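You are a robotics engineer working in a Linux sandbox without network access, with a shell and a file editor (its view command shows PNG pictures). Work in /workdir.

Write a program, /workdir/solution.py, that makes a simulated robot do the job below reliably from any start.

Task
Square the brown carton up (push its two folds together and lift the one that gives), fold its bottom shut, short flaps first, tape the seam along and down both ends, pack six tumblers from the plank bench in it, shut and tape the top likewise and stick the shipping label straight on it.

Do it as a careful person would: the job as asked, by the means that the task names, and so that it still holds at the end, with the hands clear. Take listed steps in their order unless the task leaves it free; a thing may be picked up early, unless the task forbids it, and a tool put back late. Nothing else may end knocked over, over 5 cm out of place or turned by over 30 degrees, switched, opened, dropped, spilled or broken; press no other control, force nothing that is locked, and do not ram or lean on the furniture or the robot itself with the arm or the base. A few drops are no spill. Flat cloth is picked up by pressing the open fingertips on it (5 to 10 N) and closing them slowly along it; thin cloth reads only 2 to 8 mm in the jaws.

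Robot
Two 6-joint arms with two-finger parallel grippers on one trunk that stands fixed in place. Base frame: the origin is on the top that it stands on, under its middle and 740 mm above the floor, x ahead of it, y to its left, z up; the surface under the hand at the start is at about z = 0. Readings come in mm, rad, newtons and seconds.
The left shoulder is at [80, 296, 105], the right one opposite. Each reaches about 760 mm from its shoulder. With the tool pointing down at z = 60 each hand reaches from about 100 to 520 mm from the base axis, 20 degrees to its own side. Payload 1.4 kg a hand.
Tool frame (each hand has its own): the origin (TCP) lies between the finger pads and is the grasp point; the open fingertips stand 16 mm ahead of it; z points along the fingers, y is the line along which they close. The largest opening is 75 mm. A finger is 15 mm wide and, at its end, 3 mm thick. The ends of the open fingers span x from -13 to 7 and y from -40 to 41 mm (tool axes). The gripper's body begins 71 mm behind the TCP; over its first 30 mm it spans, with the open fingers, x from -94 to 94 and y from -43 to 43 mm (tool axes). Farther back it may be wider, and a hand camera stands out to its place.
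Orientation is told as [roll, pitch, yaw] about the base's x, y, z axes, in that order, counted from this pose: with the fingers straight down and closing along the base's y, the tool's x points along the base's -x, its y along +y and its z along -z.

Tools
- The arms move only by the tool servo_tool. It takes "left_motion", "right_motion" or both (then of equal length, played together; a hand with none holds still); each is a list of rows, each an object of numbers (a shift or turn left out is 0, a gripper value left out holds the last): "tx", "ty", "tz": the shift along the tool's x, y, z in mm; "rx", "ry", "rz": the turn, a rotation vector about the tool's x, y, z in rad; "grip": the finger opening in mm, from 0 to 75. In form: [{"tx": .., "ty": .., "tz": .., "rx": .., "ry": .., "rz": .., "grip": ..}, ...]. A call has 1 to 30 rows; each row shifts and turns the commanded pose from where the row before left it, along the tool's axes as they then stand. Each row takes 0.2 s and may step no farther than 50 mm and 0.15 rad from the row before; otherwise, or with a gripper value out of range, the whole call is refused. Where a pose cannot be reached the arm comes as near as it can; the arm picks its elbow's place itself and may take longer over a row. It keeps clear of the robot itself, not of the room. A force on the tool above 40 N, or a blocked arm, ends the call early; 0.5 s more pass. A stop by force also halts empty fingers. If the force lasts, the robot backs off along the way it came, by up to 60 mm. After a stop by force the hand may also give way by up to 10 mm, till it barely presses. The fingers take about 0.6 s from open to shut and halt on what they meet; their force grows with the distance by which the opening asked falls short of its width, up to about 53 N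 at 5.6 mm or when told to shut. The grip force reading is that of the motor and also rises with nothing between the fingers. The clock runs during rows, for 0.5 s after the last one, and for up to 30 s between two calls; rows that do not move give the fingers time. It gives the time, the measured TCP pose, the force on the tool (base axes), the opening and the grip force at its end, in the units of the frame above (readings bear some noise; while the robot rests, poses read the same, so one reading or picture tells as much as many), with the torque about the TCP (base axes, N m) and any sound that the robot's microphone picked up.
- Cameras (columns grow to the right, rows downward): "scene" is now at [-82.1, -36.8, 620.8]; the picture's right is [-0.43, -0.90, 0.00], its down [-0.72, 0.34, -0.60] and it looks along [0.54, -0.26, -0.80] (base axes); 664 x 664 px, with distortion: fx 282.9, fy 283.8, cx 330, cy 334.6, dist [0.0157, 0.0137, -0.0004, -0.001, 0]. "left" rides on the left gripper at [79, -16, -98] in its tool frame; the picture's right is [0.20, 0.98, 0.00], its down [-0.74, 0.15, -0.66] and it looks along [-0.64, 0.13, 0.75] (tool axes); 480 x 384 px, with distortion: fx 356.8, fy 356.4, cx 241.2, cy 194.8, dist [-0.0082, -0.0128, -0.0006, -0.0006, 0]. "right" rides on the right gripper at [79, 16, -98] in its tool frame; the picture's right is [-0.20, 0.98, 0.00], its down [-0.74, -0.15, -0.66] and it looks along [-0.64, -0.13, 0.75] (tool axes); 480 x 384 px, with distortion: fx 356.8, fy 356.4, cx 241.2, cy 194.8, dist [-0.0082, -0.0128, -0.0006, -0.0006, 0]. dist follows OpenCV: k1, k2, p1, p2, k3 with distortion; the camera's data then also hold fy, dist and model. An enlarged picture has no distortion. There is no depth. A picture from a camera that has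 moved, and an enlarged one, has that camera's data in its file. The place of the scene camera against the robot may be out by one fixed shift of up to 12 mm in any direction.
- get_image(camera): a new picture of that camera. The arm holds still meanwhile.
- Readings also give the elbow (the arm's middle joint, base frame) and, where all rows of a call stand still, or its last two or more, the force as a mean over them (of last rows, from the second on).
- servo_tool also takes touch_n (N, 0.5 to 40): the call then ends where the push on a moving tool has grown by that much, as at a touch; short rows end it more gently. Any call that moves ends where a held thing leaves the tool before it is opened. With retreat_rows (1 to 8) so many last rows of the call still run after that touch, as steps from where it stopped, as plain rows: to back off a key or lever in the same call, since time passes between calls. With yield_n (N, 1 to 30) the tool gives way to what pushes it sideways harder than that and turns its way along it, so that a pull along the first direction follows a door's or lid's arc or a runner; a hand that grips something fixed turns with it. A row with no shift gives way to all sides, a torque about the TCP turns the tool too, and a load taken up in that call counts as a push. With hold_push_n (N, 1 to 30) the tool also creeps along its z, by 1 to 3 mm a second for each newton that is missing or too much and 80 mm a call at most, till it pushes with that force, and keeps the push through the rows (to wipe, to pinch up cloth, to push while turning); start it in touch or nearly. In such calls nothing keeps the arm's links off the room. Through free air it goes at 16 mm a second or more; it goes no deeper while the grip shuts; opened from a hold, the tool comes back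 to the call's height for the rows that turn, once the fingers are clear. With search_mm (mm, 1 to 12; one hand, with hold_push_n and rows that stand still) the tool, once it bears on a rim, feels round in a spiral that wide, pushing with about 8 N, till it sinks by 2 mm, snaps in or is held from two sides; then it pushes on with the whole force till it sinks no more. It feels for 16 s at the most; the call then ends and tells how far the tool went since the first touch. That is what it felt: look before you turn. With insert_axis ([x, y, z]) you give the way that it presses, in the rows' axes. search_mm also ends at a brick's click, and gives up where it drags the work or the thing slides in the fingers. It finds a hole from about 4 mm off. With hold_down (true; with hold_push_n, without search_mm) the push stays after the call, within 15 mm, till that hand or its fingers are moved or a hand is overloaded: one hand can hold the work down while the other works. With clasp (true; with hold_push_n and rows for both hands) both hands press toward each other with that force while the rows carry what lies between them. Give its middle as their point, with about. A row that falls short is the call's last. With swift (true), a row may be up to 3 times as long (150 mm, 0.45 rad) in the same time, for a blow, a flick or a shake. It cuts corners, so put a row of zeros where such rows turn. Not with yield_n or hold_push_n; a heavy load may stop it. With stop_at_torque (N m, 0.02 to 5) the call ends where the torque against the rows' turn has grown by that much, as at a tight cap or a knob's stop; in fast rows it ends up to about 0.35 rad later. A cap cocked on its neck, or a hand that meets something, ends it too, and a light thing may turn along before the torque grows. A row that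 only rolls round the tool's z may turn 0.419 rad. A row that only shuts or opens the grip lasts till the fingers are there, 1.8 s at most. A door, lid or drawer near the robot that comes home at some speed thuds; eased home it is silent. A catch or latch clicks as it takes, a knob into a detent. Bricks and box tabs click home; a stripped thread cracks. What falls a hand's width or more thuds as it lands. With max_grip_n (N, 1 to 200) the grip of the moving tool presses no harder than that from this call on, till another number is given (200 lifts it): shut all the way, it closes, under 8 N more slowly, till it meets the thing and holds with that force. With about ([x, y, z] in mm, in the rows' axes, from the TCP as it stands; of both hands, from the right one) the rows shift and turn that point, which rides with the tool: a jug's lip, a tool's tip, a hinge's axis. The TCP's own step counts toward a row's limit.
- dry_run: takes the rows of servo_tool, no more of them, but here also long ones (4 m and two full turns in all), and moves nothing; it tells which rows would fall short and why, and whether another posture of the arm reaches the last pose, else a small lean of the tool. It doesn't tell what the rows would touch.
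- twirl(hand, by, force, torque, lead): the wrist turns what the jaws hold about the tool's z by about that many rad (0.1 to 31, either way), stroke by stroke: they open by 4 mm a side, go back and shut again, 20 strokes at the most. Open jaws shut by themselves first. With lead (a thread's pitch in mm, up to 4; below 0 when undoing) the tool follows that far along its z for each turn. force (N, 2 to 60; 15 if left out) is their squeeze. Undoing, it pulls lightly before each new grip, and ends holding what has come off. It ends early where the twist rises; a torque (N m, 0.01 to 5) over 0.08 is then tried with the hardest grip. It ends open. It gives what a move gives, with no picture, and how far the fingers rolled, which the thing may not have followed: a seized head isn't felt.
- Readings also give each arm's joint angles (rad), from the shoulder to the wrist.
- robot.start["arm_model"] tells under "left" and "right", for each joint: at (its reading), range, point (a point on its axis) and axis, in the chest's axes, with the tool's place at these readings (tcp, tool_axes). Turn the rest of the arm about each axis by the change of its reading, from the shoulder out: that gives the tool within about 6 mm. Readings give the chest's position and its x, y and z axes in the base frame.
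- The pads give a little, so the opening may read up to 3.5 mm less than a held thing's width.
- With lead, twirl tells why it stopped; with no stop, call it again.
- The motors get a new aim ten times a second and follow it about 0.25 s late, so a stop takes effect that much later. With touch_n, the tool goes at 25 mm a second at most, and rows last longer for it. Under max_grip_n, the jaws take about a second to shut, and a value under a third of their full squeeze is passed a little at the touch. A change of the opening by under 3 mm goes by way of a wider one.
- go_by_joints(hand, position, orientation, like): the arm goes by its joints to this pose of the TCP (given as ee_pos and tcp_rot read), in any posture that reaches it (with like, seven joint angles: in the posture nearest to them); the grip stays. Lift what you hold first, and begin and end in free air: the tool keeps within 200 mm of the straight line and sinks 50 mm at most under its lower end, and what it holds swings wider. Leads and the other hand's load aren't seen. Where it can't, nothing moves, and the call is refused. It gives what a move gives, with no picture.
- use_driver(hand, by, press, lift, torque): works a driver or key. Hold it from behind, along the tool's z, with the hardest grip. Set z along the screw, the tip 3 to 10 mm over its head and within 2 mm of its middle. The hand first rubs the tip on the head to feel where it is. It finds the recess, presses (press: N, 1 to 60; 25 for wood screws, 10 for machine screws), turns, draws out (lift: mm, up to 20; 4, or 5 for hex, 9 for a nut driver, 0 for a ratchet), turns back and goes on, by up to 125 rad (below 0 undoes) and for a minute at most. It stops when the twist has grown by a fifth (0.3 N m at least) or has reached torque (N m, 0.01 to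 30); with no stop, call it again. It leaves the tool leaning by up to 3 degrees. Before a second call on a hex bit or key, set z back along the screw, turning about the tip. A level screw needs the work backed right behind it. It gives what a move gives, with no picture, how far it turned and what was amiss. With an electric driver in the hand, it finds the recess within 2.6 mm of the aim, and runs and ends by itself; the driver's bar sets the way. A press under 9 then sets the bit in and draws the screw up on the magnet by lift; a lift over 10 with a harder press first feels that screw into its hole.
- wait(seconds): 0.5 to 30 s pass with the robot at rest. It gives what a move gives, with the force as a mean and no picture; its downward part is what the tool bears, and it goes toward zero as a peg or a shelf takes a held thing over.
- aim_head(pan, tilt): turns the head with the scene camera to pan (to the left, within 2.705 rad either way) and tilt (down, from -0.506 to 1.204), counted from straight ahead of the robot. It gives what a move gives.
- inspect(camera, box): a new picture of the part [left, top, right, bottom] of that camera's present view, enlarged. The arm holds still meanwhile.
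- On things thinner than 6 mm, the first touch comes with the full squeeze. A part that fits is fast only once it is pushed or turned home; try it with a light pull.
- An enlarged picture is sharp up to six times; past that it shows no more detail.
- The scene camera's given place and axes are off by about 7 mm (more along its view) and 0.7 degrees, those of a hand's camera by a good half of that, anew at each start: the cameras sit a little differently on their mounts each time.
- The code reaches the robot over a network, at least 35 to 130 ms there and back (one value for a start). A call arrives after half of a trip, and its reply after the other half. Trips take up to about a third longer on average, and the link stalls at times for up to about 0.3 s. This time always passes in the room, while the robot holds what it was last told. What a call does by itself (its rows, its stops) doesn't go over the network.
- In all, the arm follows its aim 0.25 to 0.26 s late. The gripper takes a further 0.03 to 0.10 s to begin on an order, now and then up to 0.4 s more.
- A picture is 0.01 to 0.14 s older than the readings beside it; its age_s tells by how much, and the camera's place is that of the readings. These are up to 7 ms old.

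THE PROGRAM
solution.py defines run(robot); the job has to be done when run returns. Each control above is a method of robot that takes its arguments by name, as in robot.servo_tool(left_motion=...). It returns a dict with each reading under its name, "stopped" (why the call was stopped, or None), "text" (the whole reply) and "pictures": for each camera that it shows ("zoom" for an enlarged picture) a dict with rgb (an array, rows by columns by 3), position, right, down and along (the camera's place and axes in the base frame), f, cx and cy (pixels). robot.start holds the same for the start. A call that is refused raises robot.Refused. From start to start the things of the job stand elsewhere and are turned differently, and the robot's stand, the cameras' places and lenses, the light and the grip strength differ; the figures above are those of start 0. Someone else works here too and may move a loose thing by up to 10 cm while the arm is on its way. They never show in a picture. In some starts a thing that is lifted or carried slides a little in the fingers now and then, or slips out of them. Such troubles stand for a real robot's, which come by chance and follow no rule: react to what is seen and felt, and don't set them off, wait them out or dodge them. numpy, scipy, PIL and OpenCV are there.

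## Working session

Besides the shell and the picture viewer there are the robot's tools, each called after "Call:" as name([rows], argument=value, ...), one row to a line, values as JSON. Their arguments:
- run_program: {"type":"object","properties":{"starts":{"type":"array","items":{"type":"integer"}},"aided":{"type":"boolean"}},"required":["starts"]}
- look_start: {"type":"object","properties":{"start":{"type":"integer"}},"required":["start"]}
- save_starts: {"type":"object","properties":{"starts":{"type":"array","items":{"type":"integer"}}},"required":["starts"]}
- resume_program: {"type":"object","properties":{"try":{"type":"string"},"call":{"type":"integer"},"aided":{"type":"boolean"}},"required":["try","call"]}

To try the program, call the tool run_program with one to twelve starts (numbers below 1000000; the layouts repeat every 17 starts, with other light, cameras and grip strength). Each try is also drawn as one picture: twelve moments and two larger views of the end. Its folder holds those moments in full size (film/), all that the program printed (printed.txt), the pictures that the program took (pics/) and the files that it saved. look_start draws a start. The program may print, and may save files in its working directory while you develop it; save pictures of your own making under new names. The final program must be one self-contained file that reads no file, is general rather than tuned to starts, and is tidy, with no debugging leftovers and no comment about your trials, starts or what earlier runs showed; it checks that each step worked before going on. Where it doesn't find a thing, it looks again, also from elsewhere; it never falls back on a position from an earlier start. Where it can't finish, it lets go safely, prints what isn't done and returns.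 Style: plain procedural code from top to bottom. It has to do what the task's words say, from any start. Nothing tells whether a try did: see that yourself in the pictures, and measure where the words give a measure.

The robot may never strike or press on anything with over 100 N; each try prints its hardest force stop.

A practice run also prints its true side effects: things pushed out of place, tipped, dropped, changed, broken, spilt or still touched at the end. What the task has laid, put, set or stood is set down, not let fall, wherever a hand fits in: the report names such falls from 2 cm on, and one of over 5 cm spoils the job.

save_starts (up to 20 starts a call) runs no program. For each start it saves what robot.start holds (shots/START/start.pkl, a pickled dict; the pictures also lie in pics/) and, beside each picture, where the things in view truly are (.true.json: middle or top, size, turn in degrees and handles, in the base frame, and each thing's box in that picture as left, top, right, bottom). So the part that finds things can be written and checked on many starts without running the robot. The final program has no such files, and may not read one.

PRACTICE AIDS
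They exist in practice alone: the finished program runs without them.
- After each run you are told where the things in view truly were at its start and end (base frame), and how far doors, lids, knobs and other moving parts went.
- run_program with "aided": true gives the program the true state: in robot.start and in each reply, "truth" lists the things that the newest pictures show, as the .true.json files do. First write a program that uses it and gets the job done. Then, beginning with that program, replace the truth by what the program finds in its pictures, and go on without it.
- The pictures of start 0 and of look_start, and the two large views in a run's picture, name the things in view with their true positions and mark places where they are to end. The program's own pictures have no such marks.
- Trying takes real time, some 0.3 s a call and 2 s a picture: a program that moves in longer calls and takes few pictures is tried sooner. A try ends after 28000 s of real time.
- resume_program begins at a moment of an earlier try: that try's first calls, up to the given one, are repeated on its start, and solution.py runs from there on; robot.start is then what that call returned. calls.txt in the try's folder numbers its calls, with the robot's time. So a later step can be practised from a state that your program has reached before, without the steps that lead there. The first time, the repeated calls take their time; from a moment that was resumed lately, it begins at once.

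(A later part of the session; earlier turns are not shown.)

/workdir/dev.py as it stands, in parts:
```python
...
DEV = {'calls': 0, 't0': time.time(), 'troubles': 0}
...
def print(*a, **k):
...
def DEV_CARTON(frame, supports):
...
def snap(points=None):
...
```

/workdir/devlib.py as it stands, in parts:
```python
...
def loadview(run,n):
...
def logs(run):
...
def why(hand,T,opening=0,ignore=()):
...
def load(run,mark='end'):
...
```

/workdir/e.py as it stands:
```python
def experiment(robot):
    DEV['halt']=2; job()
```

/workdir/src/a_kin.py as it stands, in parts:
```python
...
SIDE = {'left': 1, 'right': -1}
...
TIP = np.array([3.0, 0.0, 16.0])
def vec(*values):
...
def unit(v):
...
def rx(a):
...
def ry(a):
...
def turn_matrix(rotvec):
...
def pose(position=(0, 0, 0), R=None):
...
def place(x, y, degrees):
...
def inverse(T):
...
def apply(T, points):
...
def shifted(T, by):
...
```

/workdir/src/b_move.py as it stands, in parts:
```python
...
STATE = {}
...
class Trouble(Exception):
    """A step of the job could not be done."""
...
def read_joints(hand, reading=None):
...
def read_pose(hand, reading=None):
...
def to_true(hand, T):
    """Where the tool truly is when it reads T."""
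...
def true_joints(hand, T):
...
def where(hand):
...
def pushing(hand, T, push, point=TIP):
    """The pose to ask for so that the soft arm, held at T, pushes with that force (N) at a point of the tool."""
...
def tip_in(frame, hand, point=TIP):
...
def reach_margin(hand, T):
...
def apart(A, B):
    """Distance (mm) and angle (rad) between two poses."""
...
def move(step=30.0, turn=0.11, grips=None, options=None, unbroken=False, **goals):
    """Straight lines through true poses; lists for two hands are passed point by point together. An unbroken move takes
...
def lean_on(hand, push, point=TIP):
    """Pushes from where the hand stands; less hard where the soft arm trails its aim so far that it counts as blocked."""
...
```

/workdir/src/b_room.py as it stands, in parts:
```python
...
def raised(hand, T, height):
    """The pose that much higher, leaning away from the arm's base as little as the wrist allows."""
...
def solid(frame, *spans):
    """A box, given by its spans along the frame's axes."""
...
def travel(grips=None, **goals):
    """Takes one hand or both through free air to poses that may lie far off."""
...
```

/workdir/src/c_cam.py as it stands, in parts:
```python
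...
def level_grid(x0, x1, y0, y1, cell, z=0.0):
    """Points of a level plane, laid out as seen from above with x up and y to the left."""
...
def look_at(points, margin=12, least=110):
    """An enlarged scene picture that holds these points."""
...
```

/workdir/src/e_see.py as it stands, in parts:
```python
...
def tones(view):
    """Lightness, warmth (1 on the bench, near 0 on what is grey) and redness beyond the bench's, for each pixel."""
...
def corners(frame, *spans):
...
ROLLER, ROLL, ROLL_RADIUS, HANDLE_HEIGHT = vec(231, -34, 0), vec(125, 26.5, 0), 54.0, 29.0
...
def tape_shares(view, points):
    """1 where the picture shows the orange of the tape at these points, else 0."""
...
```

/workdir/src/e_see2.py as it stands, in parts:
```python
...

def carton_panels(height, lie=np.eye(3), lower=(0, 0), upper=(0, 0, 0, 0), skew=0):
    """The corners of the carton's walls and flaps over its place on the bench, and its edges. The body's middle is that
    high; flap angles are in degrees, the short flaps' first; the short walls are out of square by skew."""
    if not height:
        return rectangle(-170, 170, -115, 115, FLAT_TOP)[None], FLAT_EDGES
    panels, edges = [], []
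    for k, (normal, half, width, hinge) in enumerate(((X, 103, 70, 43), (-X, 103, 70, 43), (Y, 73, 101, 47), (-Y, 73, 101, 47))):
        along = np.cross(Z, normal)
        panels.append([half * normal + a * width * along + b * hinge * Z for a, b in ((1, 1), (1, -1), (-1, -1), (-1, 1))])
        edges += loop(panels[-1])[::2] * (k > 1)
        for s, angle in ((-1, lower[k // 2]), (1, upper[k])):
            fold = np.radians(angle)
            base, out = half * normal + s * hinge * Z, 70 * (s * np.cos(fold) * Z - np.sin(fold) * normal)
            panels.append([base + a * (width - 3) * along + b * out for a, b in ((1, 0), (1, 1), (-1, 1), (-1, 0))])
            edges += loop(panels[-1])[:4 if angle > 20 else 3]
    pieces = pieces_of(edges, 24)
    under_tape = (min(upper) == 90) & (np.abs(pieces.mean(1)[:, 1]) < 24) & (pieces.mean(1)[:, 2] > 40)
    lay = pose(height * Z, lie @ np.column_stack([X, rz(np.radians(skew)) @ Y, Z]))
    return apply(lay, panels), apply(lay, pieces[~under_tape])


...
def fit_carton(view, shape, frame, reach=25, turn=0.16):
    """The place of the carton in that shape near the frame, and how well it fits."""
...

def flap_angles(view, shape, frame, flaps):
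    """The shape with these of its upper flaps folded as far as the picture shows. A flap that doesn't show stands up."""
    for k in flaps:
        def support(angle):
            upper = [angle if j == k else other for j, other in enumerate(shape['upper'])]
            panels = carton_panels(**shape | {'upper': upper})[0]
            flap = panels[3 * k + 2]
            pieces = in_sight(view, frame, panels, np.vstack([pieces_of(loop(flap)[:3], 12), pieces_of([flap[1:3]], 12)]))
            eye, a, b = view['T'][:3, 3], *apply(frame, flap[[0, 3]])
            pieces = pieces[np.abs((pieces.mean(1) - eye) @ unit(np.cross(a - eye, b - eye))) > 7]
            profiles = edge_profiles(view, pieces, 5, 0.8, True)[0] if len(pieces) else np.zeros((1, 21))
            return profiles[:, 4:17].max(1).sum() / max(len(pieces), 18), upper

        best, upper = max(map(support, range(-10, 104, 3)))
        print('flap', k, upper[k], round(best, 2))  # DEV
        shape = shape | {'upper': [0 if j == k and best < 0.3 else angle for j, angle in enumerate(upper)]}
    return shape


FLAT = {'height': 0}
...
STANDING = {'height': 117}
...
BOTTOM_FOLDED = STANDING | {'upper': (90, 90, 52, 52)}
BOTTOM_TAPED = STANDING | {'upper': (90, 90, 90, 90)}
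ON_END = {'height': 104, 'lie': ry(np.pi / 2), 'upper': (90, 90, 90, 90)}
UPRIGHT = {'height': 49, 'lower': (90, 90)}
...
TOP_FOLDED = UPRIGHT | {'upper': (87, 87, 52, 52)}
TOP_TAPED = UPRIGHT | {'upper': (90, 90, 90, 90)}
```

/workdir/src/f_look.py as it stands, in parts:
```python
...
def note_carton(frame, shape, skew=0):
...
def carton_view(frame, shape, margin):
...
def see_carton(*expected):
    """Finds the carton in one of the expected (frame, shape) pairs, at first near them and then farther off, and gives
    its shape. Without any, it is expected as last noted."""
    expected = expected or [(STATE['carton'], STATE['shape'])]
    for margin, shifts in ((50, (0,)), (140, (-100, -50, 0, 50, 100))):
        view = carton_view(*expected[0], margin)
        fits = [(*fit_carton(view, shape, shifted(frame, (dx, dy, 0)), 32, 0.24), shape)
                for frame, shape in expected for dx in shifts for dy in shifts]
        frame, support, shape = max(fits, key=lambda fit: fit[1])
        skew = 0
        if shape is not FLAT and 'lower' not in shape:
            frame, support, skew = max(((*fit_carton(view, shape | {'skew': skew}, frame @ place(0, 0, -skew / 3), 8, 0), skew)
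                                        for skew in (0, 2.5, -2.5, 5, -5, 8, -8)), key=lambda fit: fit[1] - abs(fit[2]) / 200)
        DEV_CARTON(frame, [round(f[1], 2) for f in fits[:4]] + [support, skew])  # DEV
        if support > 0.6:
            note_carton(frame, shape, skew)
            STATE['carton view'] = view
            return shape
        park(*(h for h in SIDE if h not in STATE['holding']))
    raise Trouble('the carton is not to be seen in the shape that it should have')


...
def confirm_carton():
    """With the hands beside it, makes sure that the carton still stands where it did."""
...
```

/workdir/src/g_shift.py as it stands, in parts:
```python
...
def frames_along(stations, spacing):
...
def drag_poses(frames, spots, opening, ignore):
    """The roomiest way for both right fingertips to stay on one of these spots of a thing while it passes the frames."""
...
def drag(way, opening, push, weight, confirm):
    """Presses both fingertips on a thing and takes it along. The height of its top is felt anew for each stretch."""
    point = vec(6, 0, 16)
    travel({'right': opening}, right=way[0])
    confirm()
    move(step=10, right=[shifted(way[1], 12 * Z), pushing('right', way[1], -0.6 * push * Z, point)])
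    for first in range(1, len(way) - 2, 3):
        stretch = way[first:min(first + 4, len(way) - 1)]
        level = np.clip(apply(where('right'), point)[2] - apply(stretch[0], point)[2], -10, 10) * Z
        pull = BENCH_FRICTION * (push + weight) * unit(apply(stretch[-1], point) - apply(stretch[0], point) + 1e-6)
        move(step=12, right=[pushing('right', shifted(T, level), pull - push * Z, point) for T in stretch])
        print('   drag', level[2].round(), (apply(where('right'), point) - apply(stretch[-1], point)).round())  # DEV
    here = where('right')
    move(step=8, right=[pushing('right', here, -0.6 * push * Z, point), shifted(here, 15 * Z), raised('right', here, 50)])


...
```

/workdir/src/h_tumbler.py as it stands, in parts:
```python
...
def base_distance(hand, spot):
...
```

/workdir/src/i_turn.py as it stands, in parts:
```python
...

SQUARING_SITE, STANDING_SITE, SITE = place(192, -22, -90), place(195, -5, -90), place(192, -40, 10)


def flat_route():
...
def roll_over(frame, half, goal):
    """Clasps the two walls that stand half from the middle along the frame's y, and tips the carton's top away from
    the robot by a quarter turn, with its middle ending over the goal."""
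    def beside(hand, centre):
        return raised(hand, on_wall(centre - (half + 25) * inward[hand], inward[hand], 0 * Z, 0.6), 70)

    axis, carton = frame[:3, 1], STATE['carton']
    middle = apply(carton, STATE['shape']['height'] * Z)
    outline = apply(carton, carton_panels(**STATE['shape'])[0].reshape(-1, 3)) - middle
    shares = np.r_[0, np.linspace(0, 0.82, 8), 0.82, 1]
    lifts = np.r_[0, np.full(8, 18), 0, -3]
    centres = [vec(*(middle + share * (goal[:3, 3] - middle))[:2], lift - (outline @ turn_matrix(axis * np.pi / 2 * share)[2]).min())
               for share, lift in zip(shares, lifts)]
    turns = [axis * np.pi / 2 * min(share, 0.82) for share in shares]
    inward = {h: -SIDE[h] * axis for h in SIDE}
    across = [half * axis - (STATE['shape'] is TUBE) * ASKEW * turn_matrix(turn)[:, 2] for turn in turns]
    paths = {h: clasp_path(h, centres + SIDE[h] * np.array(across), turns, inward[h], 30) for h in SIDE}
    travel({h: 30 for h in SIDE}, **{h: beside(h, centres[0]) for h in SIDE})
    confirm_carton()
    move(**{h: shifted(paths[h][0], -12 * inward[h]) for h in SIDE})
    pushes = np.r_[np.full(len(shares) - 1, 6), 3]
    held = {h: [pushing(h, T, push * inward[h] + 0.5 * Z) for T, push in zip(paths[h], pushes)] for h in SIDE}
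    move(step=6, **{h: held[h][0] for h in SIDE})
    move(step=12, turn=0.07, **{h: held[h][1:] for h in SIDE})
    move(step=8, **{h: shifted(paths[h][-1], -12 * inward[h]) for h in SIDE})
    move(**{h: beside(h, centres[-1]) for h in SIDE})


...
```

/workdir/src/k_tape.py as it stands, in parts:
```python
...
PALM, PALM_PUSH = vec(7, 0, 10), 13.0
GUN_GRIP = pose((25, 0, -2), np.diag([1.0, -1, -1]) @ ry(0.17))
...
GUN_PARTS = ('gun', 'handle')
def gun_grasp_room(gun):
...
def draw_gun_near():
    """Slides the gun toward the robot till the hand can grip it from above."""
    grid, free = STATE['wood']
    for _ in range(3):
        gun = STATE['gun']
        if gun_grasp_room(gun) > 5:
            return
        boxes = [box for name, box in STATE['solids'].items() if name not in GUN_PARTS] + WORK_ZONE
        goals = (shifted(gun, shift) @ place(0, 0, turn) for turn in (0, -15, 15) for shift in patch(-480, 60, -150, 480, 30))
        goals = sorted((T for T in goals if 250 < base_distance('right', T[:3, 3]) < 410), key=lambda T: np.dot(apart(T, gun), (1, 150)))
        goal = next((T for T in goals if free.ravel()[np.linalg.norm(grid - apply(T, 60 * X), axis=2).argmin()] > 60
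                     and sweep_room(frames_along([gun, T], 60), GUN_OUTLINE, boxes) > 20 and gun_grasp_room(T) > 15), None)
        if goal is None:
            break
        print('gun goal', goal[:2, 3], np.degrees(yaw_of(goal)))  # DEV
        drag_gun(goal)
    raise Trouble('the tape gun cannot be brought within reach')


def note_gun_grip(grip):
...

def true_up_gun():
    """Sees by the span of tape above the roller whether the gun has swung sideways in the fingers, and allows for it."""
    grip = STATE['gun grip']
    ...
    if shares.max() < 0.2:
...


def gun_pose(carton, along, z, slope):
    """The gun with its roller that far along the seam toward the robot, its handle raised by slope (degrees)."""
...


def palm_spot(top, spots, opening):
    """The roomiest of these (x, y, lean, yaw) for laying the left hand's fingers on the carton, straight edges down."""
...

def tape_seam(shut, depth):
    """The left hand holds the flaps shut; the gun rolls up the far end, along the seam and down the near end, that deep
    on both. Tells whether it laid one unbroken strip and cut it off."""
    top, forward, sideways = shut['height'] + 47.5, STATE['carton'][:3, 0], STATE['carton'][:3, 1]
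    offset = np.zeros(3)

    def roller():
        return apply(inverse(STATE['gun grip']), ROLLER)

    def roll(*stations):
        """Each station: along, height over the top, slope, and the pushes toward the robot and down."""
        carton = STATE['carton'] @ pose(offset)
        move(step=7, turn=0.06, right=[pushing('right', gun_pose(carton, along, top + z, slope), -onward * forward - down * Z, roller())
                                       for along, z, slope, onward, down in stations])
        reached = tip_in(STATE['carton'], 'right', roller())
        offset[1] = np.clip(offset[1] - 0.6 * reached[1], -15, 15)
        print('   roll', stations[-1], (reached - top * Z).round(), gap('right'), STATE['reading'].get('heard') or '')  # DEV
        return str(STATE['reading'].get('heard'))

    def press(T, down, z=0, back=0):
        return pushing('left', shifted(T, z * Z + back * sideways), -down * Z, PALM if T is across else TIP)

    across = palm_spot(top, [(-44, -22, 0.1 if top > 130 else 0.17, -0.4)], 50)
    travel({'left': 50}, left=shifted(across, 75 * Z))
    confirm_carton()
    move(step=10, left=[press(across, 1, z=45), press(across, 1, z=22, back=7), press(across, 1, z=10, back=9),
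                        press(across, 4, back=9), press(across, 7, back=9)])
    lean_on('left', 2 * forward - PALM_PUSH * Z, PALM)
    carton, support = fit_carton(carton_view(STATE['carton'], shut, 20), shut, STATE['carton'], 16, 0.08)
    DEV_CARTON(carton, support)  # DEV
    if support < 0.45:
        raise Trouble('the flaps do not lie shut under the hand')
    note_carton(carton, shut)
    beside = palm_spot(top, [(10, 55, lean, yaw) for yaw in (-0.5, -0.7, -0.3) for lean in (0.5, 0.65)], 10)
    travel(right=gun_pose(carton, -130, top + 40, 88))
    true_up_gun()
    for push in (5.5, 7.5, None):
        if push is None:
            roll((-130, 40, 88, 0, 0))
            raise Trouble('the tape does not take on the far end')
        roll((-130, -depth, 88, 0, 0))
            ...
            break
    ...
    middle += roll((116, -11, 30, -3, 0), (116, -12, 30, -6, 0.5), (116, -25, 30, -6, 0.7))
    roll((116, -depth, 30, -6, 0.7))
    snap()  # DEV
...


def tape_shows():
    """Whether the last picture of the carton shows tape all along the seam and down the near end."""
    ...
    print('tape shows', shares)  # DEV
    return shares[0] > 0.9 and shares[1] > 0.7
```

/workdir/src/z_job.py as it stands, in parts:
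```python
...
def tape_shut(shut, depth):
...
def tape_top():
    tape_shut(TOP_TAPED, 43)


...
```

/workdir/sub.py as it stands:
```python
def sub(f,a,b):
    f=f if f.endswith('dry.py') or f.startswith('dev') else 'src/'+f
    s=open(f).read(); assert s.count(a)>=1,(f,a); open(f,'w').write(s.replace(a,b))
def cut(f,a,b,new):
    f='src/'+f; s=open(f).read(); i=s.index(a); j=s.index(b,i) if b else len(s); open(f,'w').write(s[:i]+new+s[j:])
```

View /workdir/v/a.png

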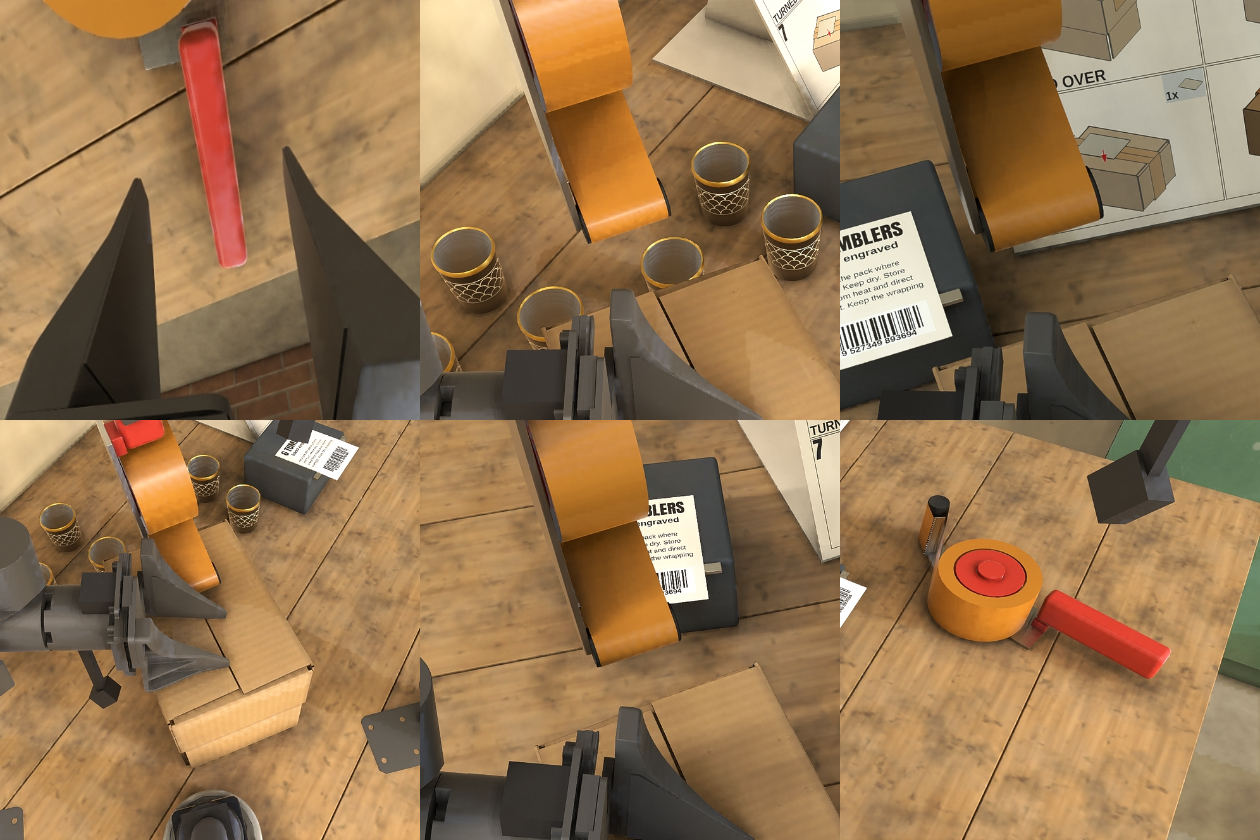

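```bash
cd /workdir; grep -h "STOP" runs/081_start9/log.txt | cut -c1-260; python3 - <<'E'
from devlib import *
for n,c,r in logs('081_start9'):
    if n in (242,): print([l for l in r['text'].split('\n') if 'reach' in l], read_joints('right',r))
load('081_start9','fold_bottom_long_flaps'); g=place(106.07,-445.65,0.53)@pose((0,0,29))@GUN_GRIP; print(why('right',g,62,GUN_PARTS),true_joints('right',g))
for run,lo,hi in (('081_start2',262,274),('081_start2',284,292),('081_start9',374,381)):
    print(run); load(run)
    for n,cmd,r in logs(run):
        if lo<=n<=hi:
            print(n,[(h[0],[apply(to_true(h,read_pose(h,r)),(3,s*15,16)).round().tolist() for s in (1,-1)],round(apart(cmd[h],read_pose(h,r))[0]),round(r[h+'_finger_gap'])) for h in SIDE])
E
W=130 HIDE='take|tight|tumblers' ./o 081_start2 275 296;  W=130 HIDE='take|tight|tumblers' ./o 081_start9 355 383; python3 sheet.py 081_start2 267,269,275,277 4 330
```

```text
[242]    STOP ["right hand out of reach, approached as far as the arm can: row 3 (row 3: the arm would meet the robot's body; short by 5.0 mm and 0.0 rad)"]
[243]    STOP ["right hand out of reach, approached as far as the arm can: row 1 (row 1: the arm would meet the robot's body; short by 7.0 mm and 0.0 rad)"]
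[315]    STOP ["right hand out of reach, approached as far as the arm can: row 3 (row 3: the arm would meet the robot's body; short by 4.0 mm and 0.0 rad)"]
[316]    STOP ["right hand out of reach, approached as far as the arm can: row 1 (row 1: the arm would meet the robot's body; short by 6.0 mm and 0.0 rad)"]
["right hand out of reach, approached as far as the arm can: row 3 (row 3: the arm would meet the robot's body; short by 5.0 mm and 0.0 rad)"] [-1.66 -0.45  2.53  1.04  1.43  1.42]
[('body', 8), ('bench', 53), ('reach', 62)] [-1.65 -0.44  2.58  1.02  1.4   1.48]
081_start2
262 [('l', [[191.0, 40.0, 122.0], [163.0, 34.0, 113.0]], 2, 30), ('r', [[205.0, -133.0, 108.0], [223.0, -129.0, 131.0]], 3, 30)]
263 [('l', [[199.0, 33.0, 127.0], [172.0, 26.0, 117.0]], 33, 30), ('r', [[208.0, -126.0, 111.0], [226.0, -122.0, 135.0]], 25, 30)]
264 [('l', [[177.0, 36.0, 98.0], [161.0, 33.0, 124.0]], 14, 30), ('r', [[191.0, -123.0, 109.0], [218.0, -118.0, 97.0]], 16, 30)]
265 [('l', [[180.0, 45.0, 89.0], [164.0, 41.0, 114.0]], 2, 30), ('r', [[197.0, -129.0, 105.0], [224.0, -123.0, 93.0]], 2, 30)]
266 [('l', [[187.0, 61.0, 167.0], [158.0, 54.0, 167.0]], 3, 30), ('r', [[197.0, -141.0, 168.0], [227.0, -134.0, 168.0]], 2, 30)]
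268 [('l', [[182.0, 54.0, 171.0], [152.0, 49.0, 171.0]], 2, 30), ('r', [[187.0, -147.0, 172.0], [216.0, -141.0, 174.0]], 1, 30)]
270 [('l', [[184.0, 41.0, 107.0], [156.0, 36.0, 98.0]], 2, 30), ('r', [[185.0, -134.0, 95.0], [208.0, -130.0, 114.0]], 2, 30)]
271 [('l', [[188.0, 30.0, 113.0], [160.0, 25.0, 103.0]], 25, 30), ('r', [[187.0, -126.0, 98.0], [210.0, -123.0, 117.0]], 23, 30)]
272 [('l', [[179.0, 34.0, 49.0], [164.0, 33.0, 75.0]], 19, 30), ('r', [[181.0, -126.0, 64.0], [203.0, -122.0, 44.0]], 22, 30)]
273 [('l', [[185.0, 45.0, 34.0], [168.0, 42.0, 59.0]], 3, 30), ('r', [[194.0, -128.0, 53.0], [217.0, -123.0, 34.0]], 1, 30)]
274 [('l', [[193.0, 59.0, 117.0], [163.0, 54.0, 117.0]], 4, 30), ('r', [[194.0, -140.0, 114.0], [224.0, -135.0, 114.0]], 0, 30)]
081_start2
081_start9
374 [('l', [[184.0, 57.0, 172.0], [154.0, 51.0, 172.0]], 1, 30), ('r', [[188.0, -144.0, 172.0], [218.0, -139.0, 172.0]], 3, 30)]
376 [('l', [[184.0, 45.0, 110.0], [156.0, 40.0, 99.0]], 2, 30), ('r', [[186.0, -131.0, 96.0], [211.0, -127.0, 113.0]], 2, 30)]
377 [('l', [[186.0, 34.0, 115.0], [159.0, 29.0, 103.0]], 30, 30), ('r', [[188.0, -121.0, 102.0], [213.0, -118.0, 119.0]], 22, 30)]
378 [('l', [[187.0, 32.0, 51.0], [169.0, 31.0, 75.0]], 15, 30), ('r', [[183.0, -122.0, 66.0], [204.0, -119.0, 45.0]], 18, 30)]
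379 [('l', [[189.0, 45.0, 35.0], [171.0, 43.0, 58.0]], 3, 30), ('r', [[194.0, -128.0, 56.0], [216.0, -124.0, 36.0]], 2, 30)]
380 [('l', [[192.0, 60.0, 113.0], [163.0, 55.0, 113.0]], 2, 30), ('r', [[194.0, -139.0, 113.0], [224.0, -134.0, 113.0]], 2, 30)]
/workdir/runs/081_start2
[275] carton [183 -48] 8.5 [0.5 0.89 0.89 0 ]
[275] C=([176,22,104.0],-81,92) Ft=1 I=([226,-42,101.0],-81) Kt=1
[275] While turning the carton upright: the carton has not turned over
[275] ['turn_upright', 'tip_over']
[275] MARK trouble1 clock 576.6 real 707 cpu 92
[277] C=([176,22,104.0],-81,92) Ft=1 Kt=1 Rt=0
[283] carton [183 -50] 8.9 [0.88 0.91 2.5 ]
[283] C=([176,22,104.0],-81,92) Kt=1 Rt=0
[295] clasp left 21 0.25 [37 37 37]
[295] clasp right 26 0.5 [37 37 30]
/workdir/runs/081_start9
[355] HEARD snap
[365] carton [192 -40] 11.6 [0.82 0.82 0.83 -2.5 ]
[365] C=([178,29,117.0],-169,90) I=([192,-41,156.0],-169)
[365] tape shows [np.float64(1.0), np.float64(0.7857142857142857)]
[365] MARK tape_bottom clock 708.8 real 922 cpu 117
[365] clasp left 33 0.4 [30 37 37]
[365] clasp right 16 0.65 [37 37 37]
[367] confirm 0.85 0.85 1
[373] carton [184 -44] 9.1 [0.92 0.62 0.91 0 ]
[373] C=([169,27,104.0],-80,92) Ft=1 Kt=0 Rt=0
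[373] clasp left 31 0.3 [30 37 37]
[373] clasp right 25 0.45 [37 37 30]
[375] confirm 0.91 0.89 1
[381] carton [191 -43] 6.5 [0.41 0.79 0.8 2.5 ]
[381] C=([182,25,104.0],-84,92) Ft=0 Kt=1
[381] While turning the carton upright: the carton has not turned over
[381] ['turn_upright', 'tip_over']
[381] MARK trouble3 clock 748.4 real 964 cpu 124
[383] C=([182,25,104.0],-84,92) Ft=0 Kt=1 Rt=0
[383] MARK end clock 748.4 real 967 cpu 125
4 pictures
```

View /workdir/v/a.png

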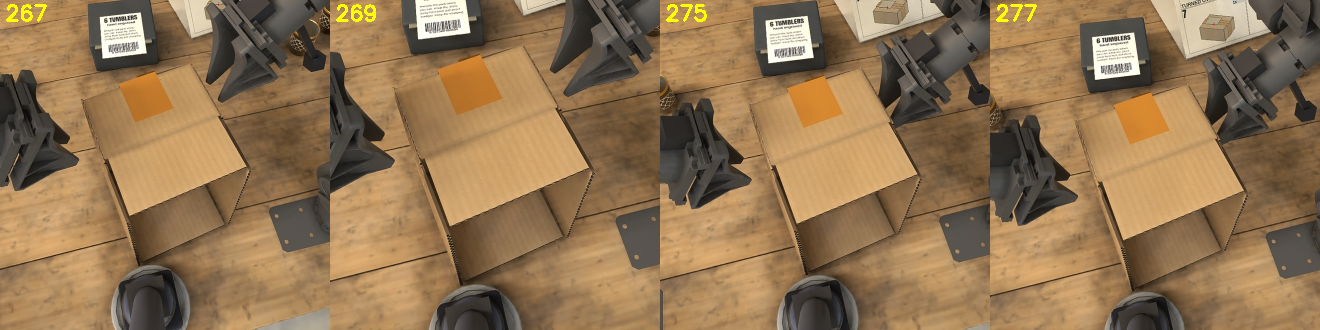

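```bash
cd /workdir; cat > t.py <<'E'
from devlib import *
load('081_start0','trouble1')
gun=STATE['gun']; goal=pose((257.37,-621.45,gun[2,3]),gun[:3,:3])
frames = frames_along([gun, goal], 30)
near = unit(apply(inverse(gun), (60, -300, 0)) * [1, 1, 0] - ROLL)
m,way=drag_poses(frames, [ROLL + 26 * Z + off * near for off in (0, 15, 28, 36)], 36, GUN_PARTS)
print(m)
for T in way[:5]: print(T[:3,3].round(),true_joints('right',T),round(reach_margin('right',T),3),round(reach_margin('right',shifted(T,12*Z)),3),round(reach_margin('right',pushing('right',T,-4.8*Z,vec(6,0,16))),3),round(reach_margin('right',pushing('right',T,-8*Z,vec(6,0,16))),3))
ims=[]
for run,n in (('081_start0',249),('081_start4',237),('081_start9',254),('081_start2',222),('081_start2',502),('075_start2',241)):
    load(run); v=loadview(run,n); t=tones(v)
    im=np.clip(t[...,1]*100,0,255).astype(np.uint8); im=cv2.cvtColor(im,cv2.COLOR_GRAY2BGR); im[t[...,1]>1.5,0]=0
    ims.append(cv2.resize(im,(330,330)))
cv2.imwrite('v/a.png',np.vstack([np.hstack(ims[:3]),np.hstack(ims[3:])]))
E
python3 t.py; grep -n "def tones" -A16 src/*.py; grep -n "def look_at" -A22 src/c_cam.py; grep -n "def sample" -A10 src/*.py
```

```text
18
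[ 651. -600.  120.] [-0.46  1.06  0.45  0.7   1.66  0.08] 0.091 -0.06 0.113 0.13
[ 651. -600.   70.] [-0.46  1.14  0.44  0.71  1.66  0.08] 0.078 -0.046 0.099 0.114
[ 624. -594.   71.] [-0.47  1.09  0.48  0.82  1.64  0.08] 0.116 -0.019 0.139 0.156
[ 598. -587.   71.] [-0.48  1.06  0.49  0.94  1.62  0.07] 0.122 -0.022 0.144 0.16
[ 572. -580.   72.] [-0.5   1.05  0.48  1.07  1.61  0.06] 0.11 -0.041 0.129 0.143
src/e_see.py:9:def tones(view):
src/e_see.py-10-    """Lightness, warmth (1 on the bench, near 0 on what is grey) and redness beyond the bench's, for each pixel."""
src/e_see.py-11-    if 'tones' not in view:
src/e_see.py-12-        r, g, b = np.log(cv2.GaussianBlur(view['rgb'].astype(np.float32), (0, 0), 0.7) + 10).transpose(2, 0, 1)
src/e_see.py-13-        warmth, redness = STATE['bench hue'][view['name']]
src/e_see.py-14-        view['tones'] = np.dstack([(r + g + b) / 3, 1 + (r - b - warmth) / 0.58, r - g - redness]).astype(np.float32)
src/e_see.py-15-    return view['tones']
src/e_see.py-16-
src/e_see.py-17-
src/e_see.py-18-def bench_hue(views):
src/e_see.py-19-    """The bench's own tint in one camera."""
src/e_see.py-20-    grid = level_grid(60, 400, -250, 250, 8)
src/e_see.py-21-    r, g, b = np.log(np.vstack([values[inside] for values, inside in (sample(view, grid) for view in views)]) + 10.0).T
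src/e_see.py-22-    wood = r - b > np.quantile(r - b, 0.3)
src/e_see.py-23-    return float(np.median((r - b)[wood])), float(np.median((r - g)[wood]))
src/e_see.py-24-
src/e_see.py-25-
71:def look_at(points, margin=12, least=110):
72-    """An enlarged scene picture that holds these points."""
73-    whole = STATE['overview']
74-    uv = project(whole, points).reshape(-1, 2)
75-    size = whole['rgb'].shape[0]
76-    side = min(size, max(least, np.ptp(uv, axis=0).max() + 2 * margin))
77-    corner = np.clip((uv.min(0) + uv.max(0) - side) / 2, 0, size - side)
78-    return look('scene', [*corner, *(corner + side)])
79-
80-
81-def bench_features(view, grid):
82-    """Features of the bench's grain: their places on the bench and their descriptors."""
83-    image, inside = sample(view, grid)
84-    grey = np.log(cv2.cvtColor(image, cv2.COLOR_RGB2GRAY).astype(np.float32) + 10)
85-    grey = cv2.GaussianBlur(grey, (0, 0), 1.2) - cv2.GaussianBlur(grey, (0, 0), 15)
86-    soft = cv2.GaussianBlur(image, (0, 0), 3).astype(np.float32)
87-    brown = soft[..., 0] > 1.3 * soft[..., 2] + 5
88-    mask = cv2.erode((inside & brown).astype(np.uint8), np.ones((13, 13), np.uint8))
89-    keys, descriptors = cv2.SIFT_create(contrastThreshold=0.02).detectAndCompute(
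90-        np.clip(128 + 500 * grey, 0, 255).astype(np.uint8), mask)
91-    if descriptors is None:
92-        return np.zeros((0, 3)), np.zeros((0, 128), np.float32)
93-    at = np.array([k.pt for k in keys])
src/c_cam.py:57:def sample(view, points, image=None):
src/c_cam.py-58-    """The picture's values at points in space, and whether they lie in it."""
src/c_cam.py-59-    image = view['rgb'] if image is None else image
src/c_cam.py-60-    uv = project(view, points).astype(np.float32)
src/c_cam.py-61-    inside = (uv >= 0).all(-1) & (uv[..., 0] <= image.shape[1] - 1) & (uv[..., 1] <= image.shape[0] - 1)
src/c_cam.py-62-    return cv2.remap(image, uv[..., 0], uv[..., 1], cv2.INTER_LINEAR, borderMode=cv2.BORDER_REPLICATE), inside
src/c_cam.py-63-
src/c_cam.py-64-
src/c_cam.py-65-def level_grid(x0, x1, y0, y1, cell, z=0.0):
src/c_cam.py-66-    """Points of a level plane, laid out as seen from above with x up and y to the left."""
src/c_cam.py-67-    xs, ys = np.meshgrid(np.arange(x1, x0, -cell), np.arange(y1, y0, -cell), indexing='ij')
```

View /workdir/v/a.png

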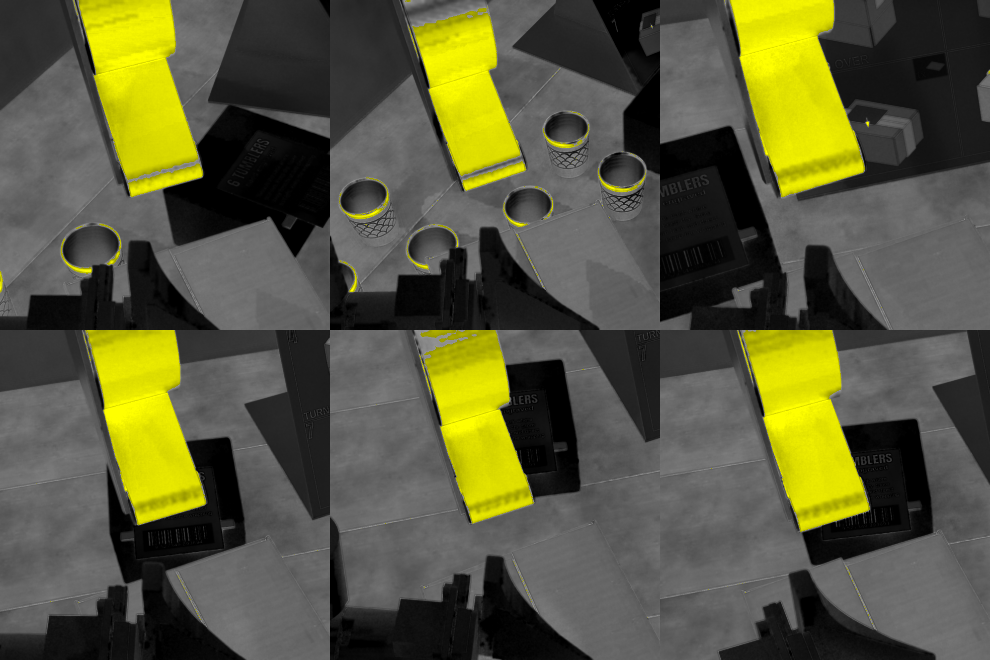

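```bash
cd /workdir; cat > t.py <<'E'
from sub import sub, cut
cut('k_tape.py','def true_up_gun():','def gun_pose(','''def tape_end_in(view, gun):
    """How far along and across the gun the tape round its roller lies from where it should, and how surely."""
    sight = apply(inverse(gun), view['T'][:3, 3]) - ROLLER
    rim = ROLLER + 12 * unit(np.cross(Z, sight)) * np.sign(-sight[1])
    grid = level_grid(-60, 45, -70, 70, 0.5) @ rx(np.pi / 2).T
    shares = cv2.morphologyEx(tape_shares(view, apply(gun, rim + grid)), cv2.MORPH_CLOSE, np.ones((12, 1)))
    tape = np.zeros((121, 129), np.float32)
    tape[36:], tape[60:, 16:-16], tape[36:60, 16:-16] = -1, 1, -1
    scores = cv2.filter2D(shares - 0.5, -1, tape / np.abs(tape).sum())
    return grid[scores > scores.max() - 0.005].mean(0), scores.max()


def true_up_gun():
    """Sees how the gun has slid and swung in the fingers, and allows for it."""
    grip = STATE['gun grip']
    gun = where('right') @ inverse(grip)
    (along, _, sideways), score = tape_end_in(look_at(corners(gun, (170, 290), (-44,), (-70, 70))), gun)
    print('gun along, sideways', along.round(1), sideways.round(1), score.round(2))  # DEV
    if score < 0.25 or abs(along) > 25:
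        raise Trouble('the tape gun is not in the hand as it should be')
    note_gun_grip(pose(grip[:3, 3] - along * X, ry(sideways / 190) @ grip[:3, :3]))


''')
sub('g_shift.py',"right=[shifted(way[1], 12 * Z), pushing","right=[raised('right', way[1], 12), pushing")
sub('g_shift.py',"shifted(here, 15 * Z), raised('right', here, 50)","raised('right', here, 15), raised('right', here, 50)")
sub('i_turn.py','''    centres = [vec(*(middle + share * (goal[:3, 3] - middle))[:2], lift - (outline @ turn_matrix(axis * np.pi / 2 * share)[2]).min())
               for share, lift in zip(shares, lifts)]
''','''    centres = []
    for share, lift in zip(shares, lifts):
        behind, _, below = (outline @ turn_matrix(axis * np.pi / 2 * share).T).min(0)
        x, y, _ = middle + share * (goal[:3, 3] - middle)
        centres.append(vec(max(x, TRUNK_CLEAR - behind) if 0 < share < 1 else x, y, lift - below))
''')
sub('i_turn.py',"SQUARING_SITE, STANDING_SITE, SITE = place(192, -22, -90), place(195, -5, -90), place(192, -40, 10)\n","SQUARING_SITE, STANDING_SITE, SITE = place(192, -22, -90), place(195, -5, -90), place(192, -40, 10)\nTRUNK_CLEAR = 52\n")
sub('k_tape.py',"if gun_grasp_room(gun) > 5:","if gun_grasp_room(gun) > 13:")
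sub('k_tape.py',"if 250 < base_distance('right', T[:3, 3]) < 410","if 175 < base_distance('right', T[:3, 3]) < 410")
sub('k_tape.py',"gun_grasp_room(T) > 15","gun_grasp_room(T) > 22")
E
python3 t.py; cat > t.py <<'E'
from devlib import *
for run,n,mk,z in (('081_start0',249,'trouble2',-6),('081_start4',237,'trouble1',-11),('081_start9',254,'trouble2',-4),('081_start2',222,'tape_bottom',-2),('081_start2',502,'tape_top',-1.5),('075_start2',241,'tape_bottom',2),('075_start2',510,'trouble2',None)):
    load(run,mk); v=loadview(run,n); grip=STATE['gun grip']; gun=v['hands']['right']@inverse(grip)
    o,s=tape_end_in(v,gun); print(run,n,o.round(1),round(s,2),'contact',z)
# seam
for run,n in (('081_start0',246),('081_start4',234),('081_start9',250),('081_start2',219),('081_start2',499),('075_start2',238),('075_start2',507)):
    load(run); v=loadview(run,n); C=[t for t in v['truth'] if t['name']=='brown carton'][0]
    top=n>400; shape=(UPRIGHT if top else STANDING)|{'upper':(90,90,89.9,89.9)}
    T=place(*C['centre'][:2],(C['yaw']+90)%180-90)@pose((0,-70.5,0))
    out=[]
    for sk in (0,2.5,-2.5,5,-5):
        f,s=fit_carton(v,shape|{'skew':sk},v['carton'],16,0.08); E=inverse(T)@f
        out.append((sk,round(s,2),apply(E,[(100,0,0),(-100,0,0)])[:,1].round(1).tolist()))
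    print(run,n,out)
E
python3 t.py
```

```text
081_start0 249 [-7.8  0.   0.4] 0.48 contact -6
081_start4 237 [-11.2  -0.    0. ] 0.4 contact -11
081_start9 254 [-13.   0.   0.] 0.48 contact -4
081_start2 222 [-7.   0.   0.2] 0.49 contact -2
081_start2 502 [-3.5  0.   0.5] 0.49 contact -1.5
075_start2 241 [-0.5  0.   0.5] 0.49 contact 2
075_start2 510 [-0.8  0.   0.2] 0.49 contact None
081_start0 246 [(0, np.float64(0.82), [2.6, -1.0]), (2.5, np.float64(0.75), [1.9, -1.1]), (-2.5, np.float64(0.91), [2.1, -0.9]), (5, np.float64(0.69), [1.9, -2.0]), (-5, np.float64(0.85), [2.2, -0.3])]
081_start4 234 [(0, np.float64(0.86), [0.8, 0.0]), (2.5, np.float64(0.8), [0.8, 0.1]), (-2.5, np.float64(0.94), [0.4, 0.5]), (5, np.float64(0.71), [-28.8, 0.4]), (-5, np.float64(0.88), [0.4, 1.0])]
081_start9 250 [(0, np.float64(0.87), [1.8, -0.9]), (2.5, np.float64(0.76), [1.8, -0.9]), (-2.5, np.float64(0.88), [2.3, -0.7]), (5, np.float64(0.67), [-22.9, -0.5]), (-5, np.float64(0.81), [1.6, -0.2])]
081_start2 219 [(0, np.float64(0.82), [-5.9, 2.4]), (2.5, np.float64(0.74), [0.6, 1.6]), (-2.5, np.float64(0.89), [0.9, 1.2]), (5, np.float64(0.66), [-1.7, 0.8]), (-5, np.float64(0.8), [-0.5, 2.3])]
081_start2 499 [(0, np.float64(0.88), [1.9, 1.8]), (2.5, np.float64(0.9), [1.2, 2.1]), (-2.5, np.float64(0.78), [1.7, 1.8]), (5, np.float64(0.82), [2.0, -0.4]), (-5, np.float64(0.64), [1.6, 2.1])]
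075_start2 238 [(0, np.float64(0.73), [-1.7, 1.7]), (2.5, np.float64(0.66), [-1.6, 0.9]), (-2.5, np.float64(0.8), [-2.1, 2.2]), (5, np.float64(0.61), [-27.8, 2.0]), (-5, np.float64(0.76), [-0.5, 2.9])]
075_start2 507 [(0, np.float64(0.83), [1.1, -0.4]), (2.5, np.float64(0.88), [0.0, 1.4]), (-2.5, np.float64(0.71), [0.1, 1.1]), (5, np.float64(0.85), [0.4, 0.9]), (-5, np.float64(0.67), [0.3, 0.5])]
```

```bash
cd /workdir; cat > t.py <<'E'
from sub import sub, cut
sub('e_see2.py',"upper=(0, 0, 0, 0), skew=0):","upper=(0, 0, 0, 0), skew=0, taped=False):")
sub('e_see2.py',"under_tape = (min(upper) == 90) & (","under_tape = taped & (")
sub('e_see2.py',"BOTTOM_TAPED = STANDING | {'upper': (90, 90, 90, 90)}","SEALED = {'upper': (90, 90, 90, 90), 'taped': True}\nBOTTOM_TAPED = STANDING | SEALED")
sub('e_see2.py',"ON_END = {'height': 104, 'lie': ry(np.pi / 2), 'upper': (90, 90, 90, 90)}","ON_END = {'height': 104, 'lie': ry(np.pi / 2)} | SEALED")
sub('e_see2.py',"TOP_TAPED = UPRIGHT | {'upper': (90, 90, 90, 90)}","TOP_TAPED = UPRIGHT | SEALED")
sub('e_see2.py','''def flap_angles(''','''def fit_skewed(view, shape, frame):
    """Refines a fit by letting the short walls stand out of square. Gives the place, how well it fits, and the skew."""
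    skews = (0,) if shape is FLAT else (0, 2.5, -2.5, 5, -5) + (8, -8) * ('taped' not in shape and 'lower' not in shape)
    return max(((*fit_carton(view, shape | {'skew': skew}, frame @ place(0, 0, -skew / 3), 8, 0), skew) for skew in skews),
               key=lambda fit: fit[1] - abs(fit[2]) / 200)


def flap_angles(''')
cut('f_look.py',"        skew = 0\n        if shape is not FLAT","        DEV_CARTON(frame, [round","        frame, support, skew = fit_skewed(view, shape, frame)\n")
cut('k_tape.py','def tape_seam(','def tape_shows','''def tape_seam(shut, depth):
    """The left hand holds the flaps shut; the gun rolls up the far end, along the seam and down the near end, that deep
    on both. Tells whether it laid one unbroken strip and cut it off."""
    top, forward, sideways = shut['height'] + 47.5, STATE['carton'][:3, 0], STATE['carton'][:3, 1]
    offset = np.zeros(3)

    def roller():
        return apply(inverse(STATE['gun grip']), ROLLER)

    def reached():
        return tip_in(STATE['carton'], 'right', roller()) - top * Z

    def roll(*stations):
        """Each station: along, height over the top, slope, and the pushes toward the robot and down."""
        carton = STATE['carton'] @ pose(offset)
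        move(step=7, turn=0.06, right=[pushing('right', gun_pose(carton, along, top + z, slope), -onward * forward - down * Z, roller())
                                       for along, z, slope, onward, down in stations])
        offset[1] = np.clip(offset[1] - 0.6 * reached()[1], -15, 15)
        print('   roll', stations[-1], reached().round(), offset.round(), STATE['reading'].get('heard') or '')  # DEV
        return str(STATE['reading'].get('heard'))

    def roll_on_top(along, slope):
        heard = roll((along, 12, slope, 1, 5.3))
        offset[0] = np.clip(offset[0] - 0.5 * (along + reached()[0]), -12, 12)
        offset[2] = np.clip(reached()[2] - 12, -12, 12)
        return heard

    def press(T, down, z=0, back=0):
        return pushing('left', shifted(T, z * Z + back * sideways), -down * Z, PALM if T is across else TIP)

    across = palm_spot(top, [(-44, -22, 0.1 if top > 130 else 0.17, -0.4)], 50)
    travel({'left': 50}, left=shifted(across, 75 * Z))
    confirm_carton()
    move(step=10, left=[press(across, 1, z=45), press(across, 1, z=22, back=7), press(across, 1, z=10, back=9),
                        press(across, 4, back=9), press(across, 7, back=9)])
    lean_on('left', 2 * forward - PALM_PUSH * Z, PALM)
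    view, bare = carton_view(STATE['carton'], shut, 20), shut | {'taped': False}
    carton, support, skew = fit_skewed(view, bare, fit_carton(view, bare, STATE['carton'], 16, 0.08)[0])
    DEV_CARTON(carton, [support, skew])  # DEV
    if support < 0.55:
        raise Trouble('the flaps do not lie shut under the hand')
    note_carton(carton, STATE['shape'], skew)
    STATE['solids']['carton'] = solid(carton, (-105, 105), (-75, 75), (0, top))
    beside = palm_spot(top, [(10, 55, lean, yaw) for yaw in (-0.5, -0.7, -0.3) for lean in (0.5, 0.65)], 10)
    travel(right=gun_pose(carton, -130, top + 40, 88))
    true_up_gun()
    for push in (5.5, 7.5, None):
        if push is None:
            roll((-130, 40, 88, 0, 0))
            raise Trouble('the tape does not take on the far end')
        roll((-130, -depth, 88, 0, 0))
        heard = roll((-116, -depth, 88, 0, 0), (-116, -depth, 88, 1.5, -0.5), (-116, -depth, 88, 3, -1), (-116, -depth, 88, push, -1))
        heard += roll((-116, -25, 88, push, -0.5))
        middle = roll((-116, -4, 88, push, -0.5))
        if 'rip' in heard + middle:
            break
        roll((-130, -4, 88, 0, 0))
    middle += roll((-116, -4, 88, 1.5, 0))
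    offset[0] = np.clip(reached()[0] - 114, -6, 6)
    middle += roll((-116, 8, 88, 1.5, -1), (-108, 17, 88, 0.5, -1), (-94, 17, 88, 0, 0), (-94, 12, 88, 0.5, 3))
    middle += roll_on_top(-88, 88) + roll_on_top(-48, 88)
    snap()  # DEV
    move(step=12, left=[press(across, 2, back=9), press(across, 0, z=20)])
    move(step=12, grips={'left': 10}, left=[press(beside, 0, z=25), press(beside, 4), press(beside, 7)])
    lean_on('left', -PALM_PUSH * Z)
    for station in ((-10, 70), (35, 55), (70, 42), (92, 35)):
        middle += roll_on_top(*station)
    middle += roll((102, 12, 30, 1, 4.5), (112, 12, 30, 1, 1), (128, 8, 30, 0, 0))
    offset[[0, 2]] = 0, offset[2] / 2
    middle += roll((128, -15, 30, 0, 0))
    lean_on('left', -2 * forward - PALM_PUSH * Z)
    middle += roll((116, -15, 30, -3, 0.5), (116, -15, 30, -6, 0.7), (116, -27, 30, -6, 0.7))
    heard = roll((116, -depth, 30, -6, 0.7))
    snap()  # DEV
    down = reached()[2] < 14 - depth
    cut = any('snap' in roll((116, -depth, slope, -4, 0)) for slope in (42, 52, 62))
    roll((135, -depth, 50, 0, 0), (145, 30, 55, 0, 0))
    move(step=15, left=[press(beside, 2), press(beside, 0, z=60)])
    return down and cut and 'rip' in middle and 'snap' not in middle


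''')
sub('k_tape.py',"heard = roll((116, -depth, 30, -6, 0.7))","roll((116, -depth, 30, -6, 0.7))")
sub('k_tape.py',"shares[1] > 0.7","shares[1] > 0.8")
sub('z_job.py',"tape_shut(TOP_TAPED, 43)","tape_shut(TOP_TAPED, 41)")
E
python3 t.py; grep -n "def tape_shut" -A12 src/z_job.py; python3 build.py e.py; timeout 560 ./dd 0 9 2>&1 | grep -v "^clasp\|^take\|^palm" | tail -70
```

```text
85:def tape_shut(shut, depth):
86-    bring_carton(SITE)
87-    loose = STATE['shape']
88-    take_gun()
89-    whole = tape_seam(shut, depth)
90-    park('left')
91-    put_gun_down()
92-    park('right')
93-    if see_carton((STATE['carton'], shut), (STATE['carton'], loose)) is not shut or not tape_shows() or not whole:
94-        raise Trouble('the tape does not run unbroken along the seam and down both ends')
95-
96-
97-def tape_bottom():
##### 0
route 21.0 15
relocate right 0 [ 460. -360.]
relocate right 0 [400.  40.]
relocate left 0 [380. 140.]
relocate right 0 [ 500. -440.]
relocate left 0 [360. 240.]
== make_room cpu 3 sim 94 take_tumbler.r.label=7
route 21.0 15
drag 474 42 margin 18
   span -19 [33. 85.]
   at 100 [164. 133.]
   at 135 [239.  94.]
== square_up cpu 1 sim 67 
carry 53 0 margin 14
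== stand_bottom_up cpu 1 sim 25 
   tight way left 16 [-10, 59]
   tight way right 16 [-10, 59]
== fold_bottom_short_flaps cpu 0 sim 17 travel.l.carton=2 travel.r.carton=2
turn by flap 42.7 right
   tight way right 4 [59, 4]
   tight way right 10 [4, 59]
== fold_bottom_long_flaps cpu 1 sim 31 travel.r.carton=4
gun goal [ 287.55 -621.42] 29.4
drag gun 1 18
TROUBLE tape_bottom the tape does not run unbroken along the seam and down both ends ['tape_bottom', 'tape_shut']
{}
##### 9
berth 14 [90. 70.]
route 22.0 7
relocate left 0 [360. 340.]
relocate right 0 [ 360. -200.]
relocate left 0 [280. 400.]
relocate left 0 [200. 440.]
relocate right 0 [ 400. -280.]
relocate right 0 [ 420. -380.]
slide feeder 14
== make_room cpu 5 sim 120 
route 22.0 7
drag 140 1 margin 18
   span -19 [33. 85.]
   at 100 [164. 133.]
   at 135 [239.  94.]
== square_up cpu 1 sim 58 
carry 53 0 margin 14
== stand_bottom_up cpu 2 sim 25 
   tight way left 16 [-10, 59]
   tight way right 16 [-10, 59]
== fold_bottom_short_flaps cpu 0 sim 17 travel.l.carton=2 travel.r.carton=2
turn by flap 42.7 right
   tight way right 4 [59, 4]
   tight way right 10 [4, 59]
== fold_bottom_long_flaps cpu 1 sim 31 travel.r.carton=4
TROUBLE tape_bottom the tape gun cannot be brought within reach ['tape_bottom', 'tape_shut', 'take_gun', 'draw_gun_near']
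{}
```

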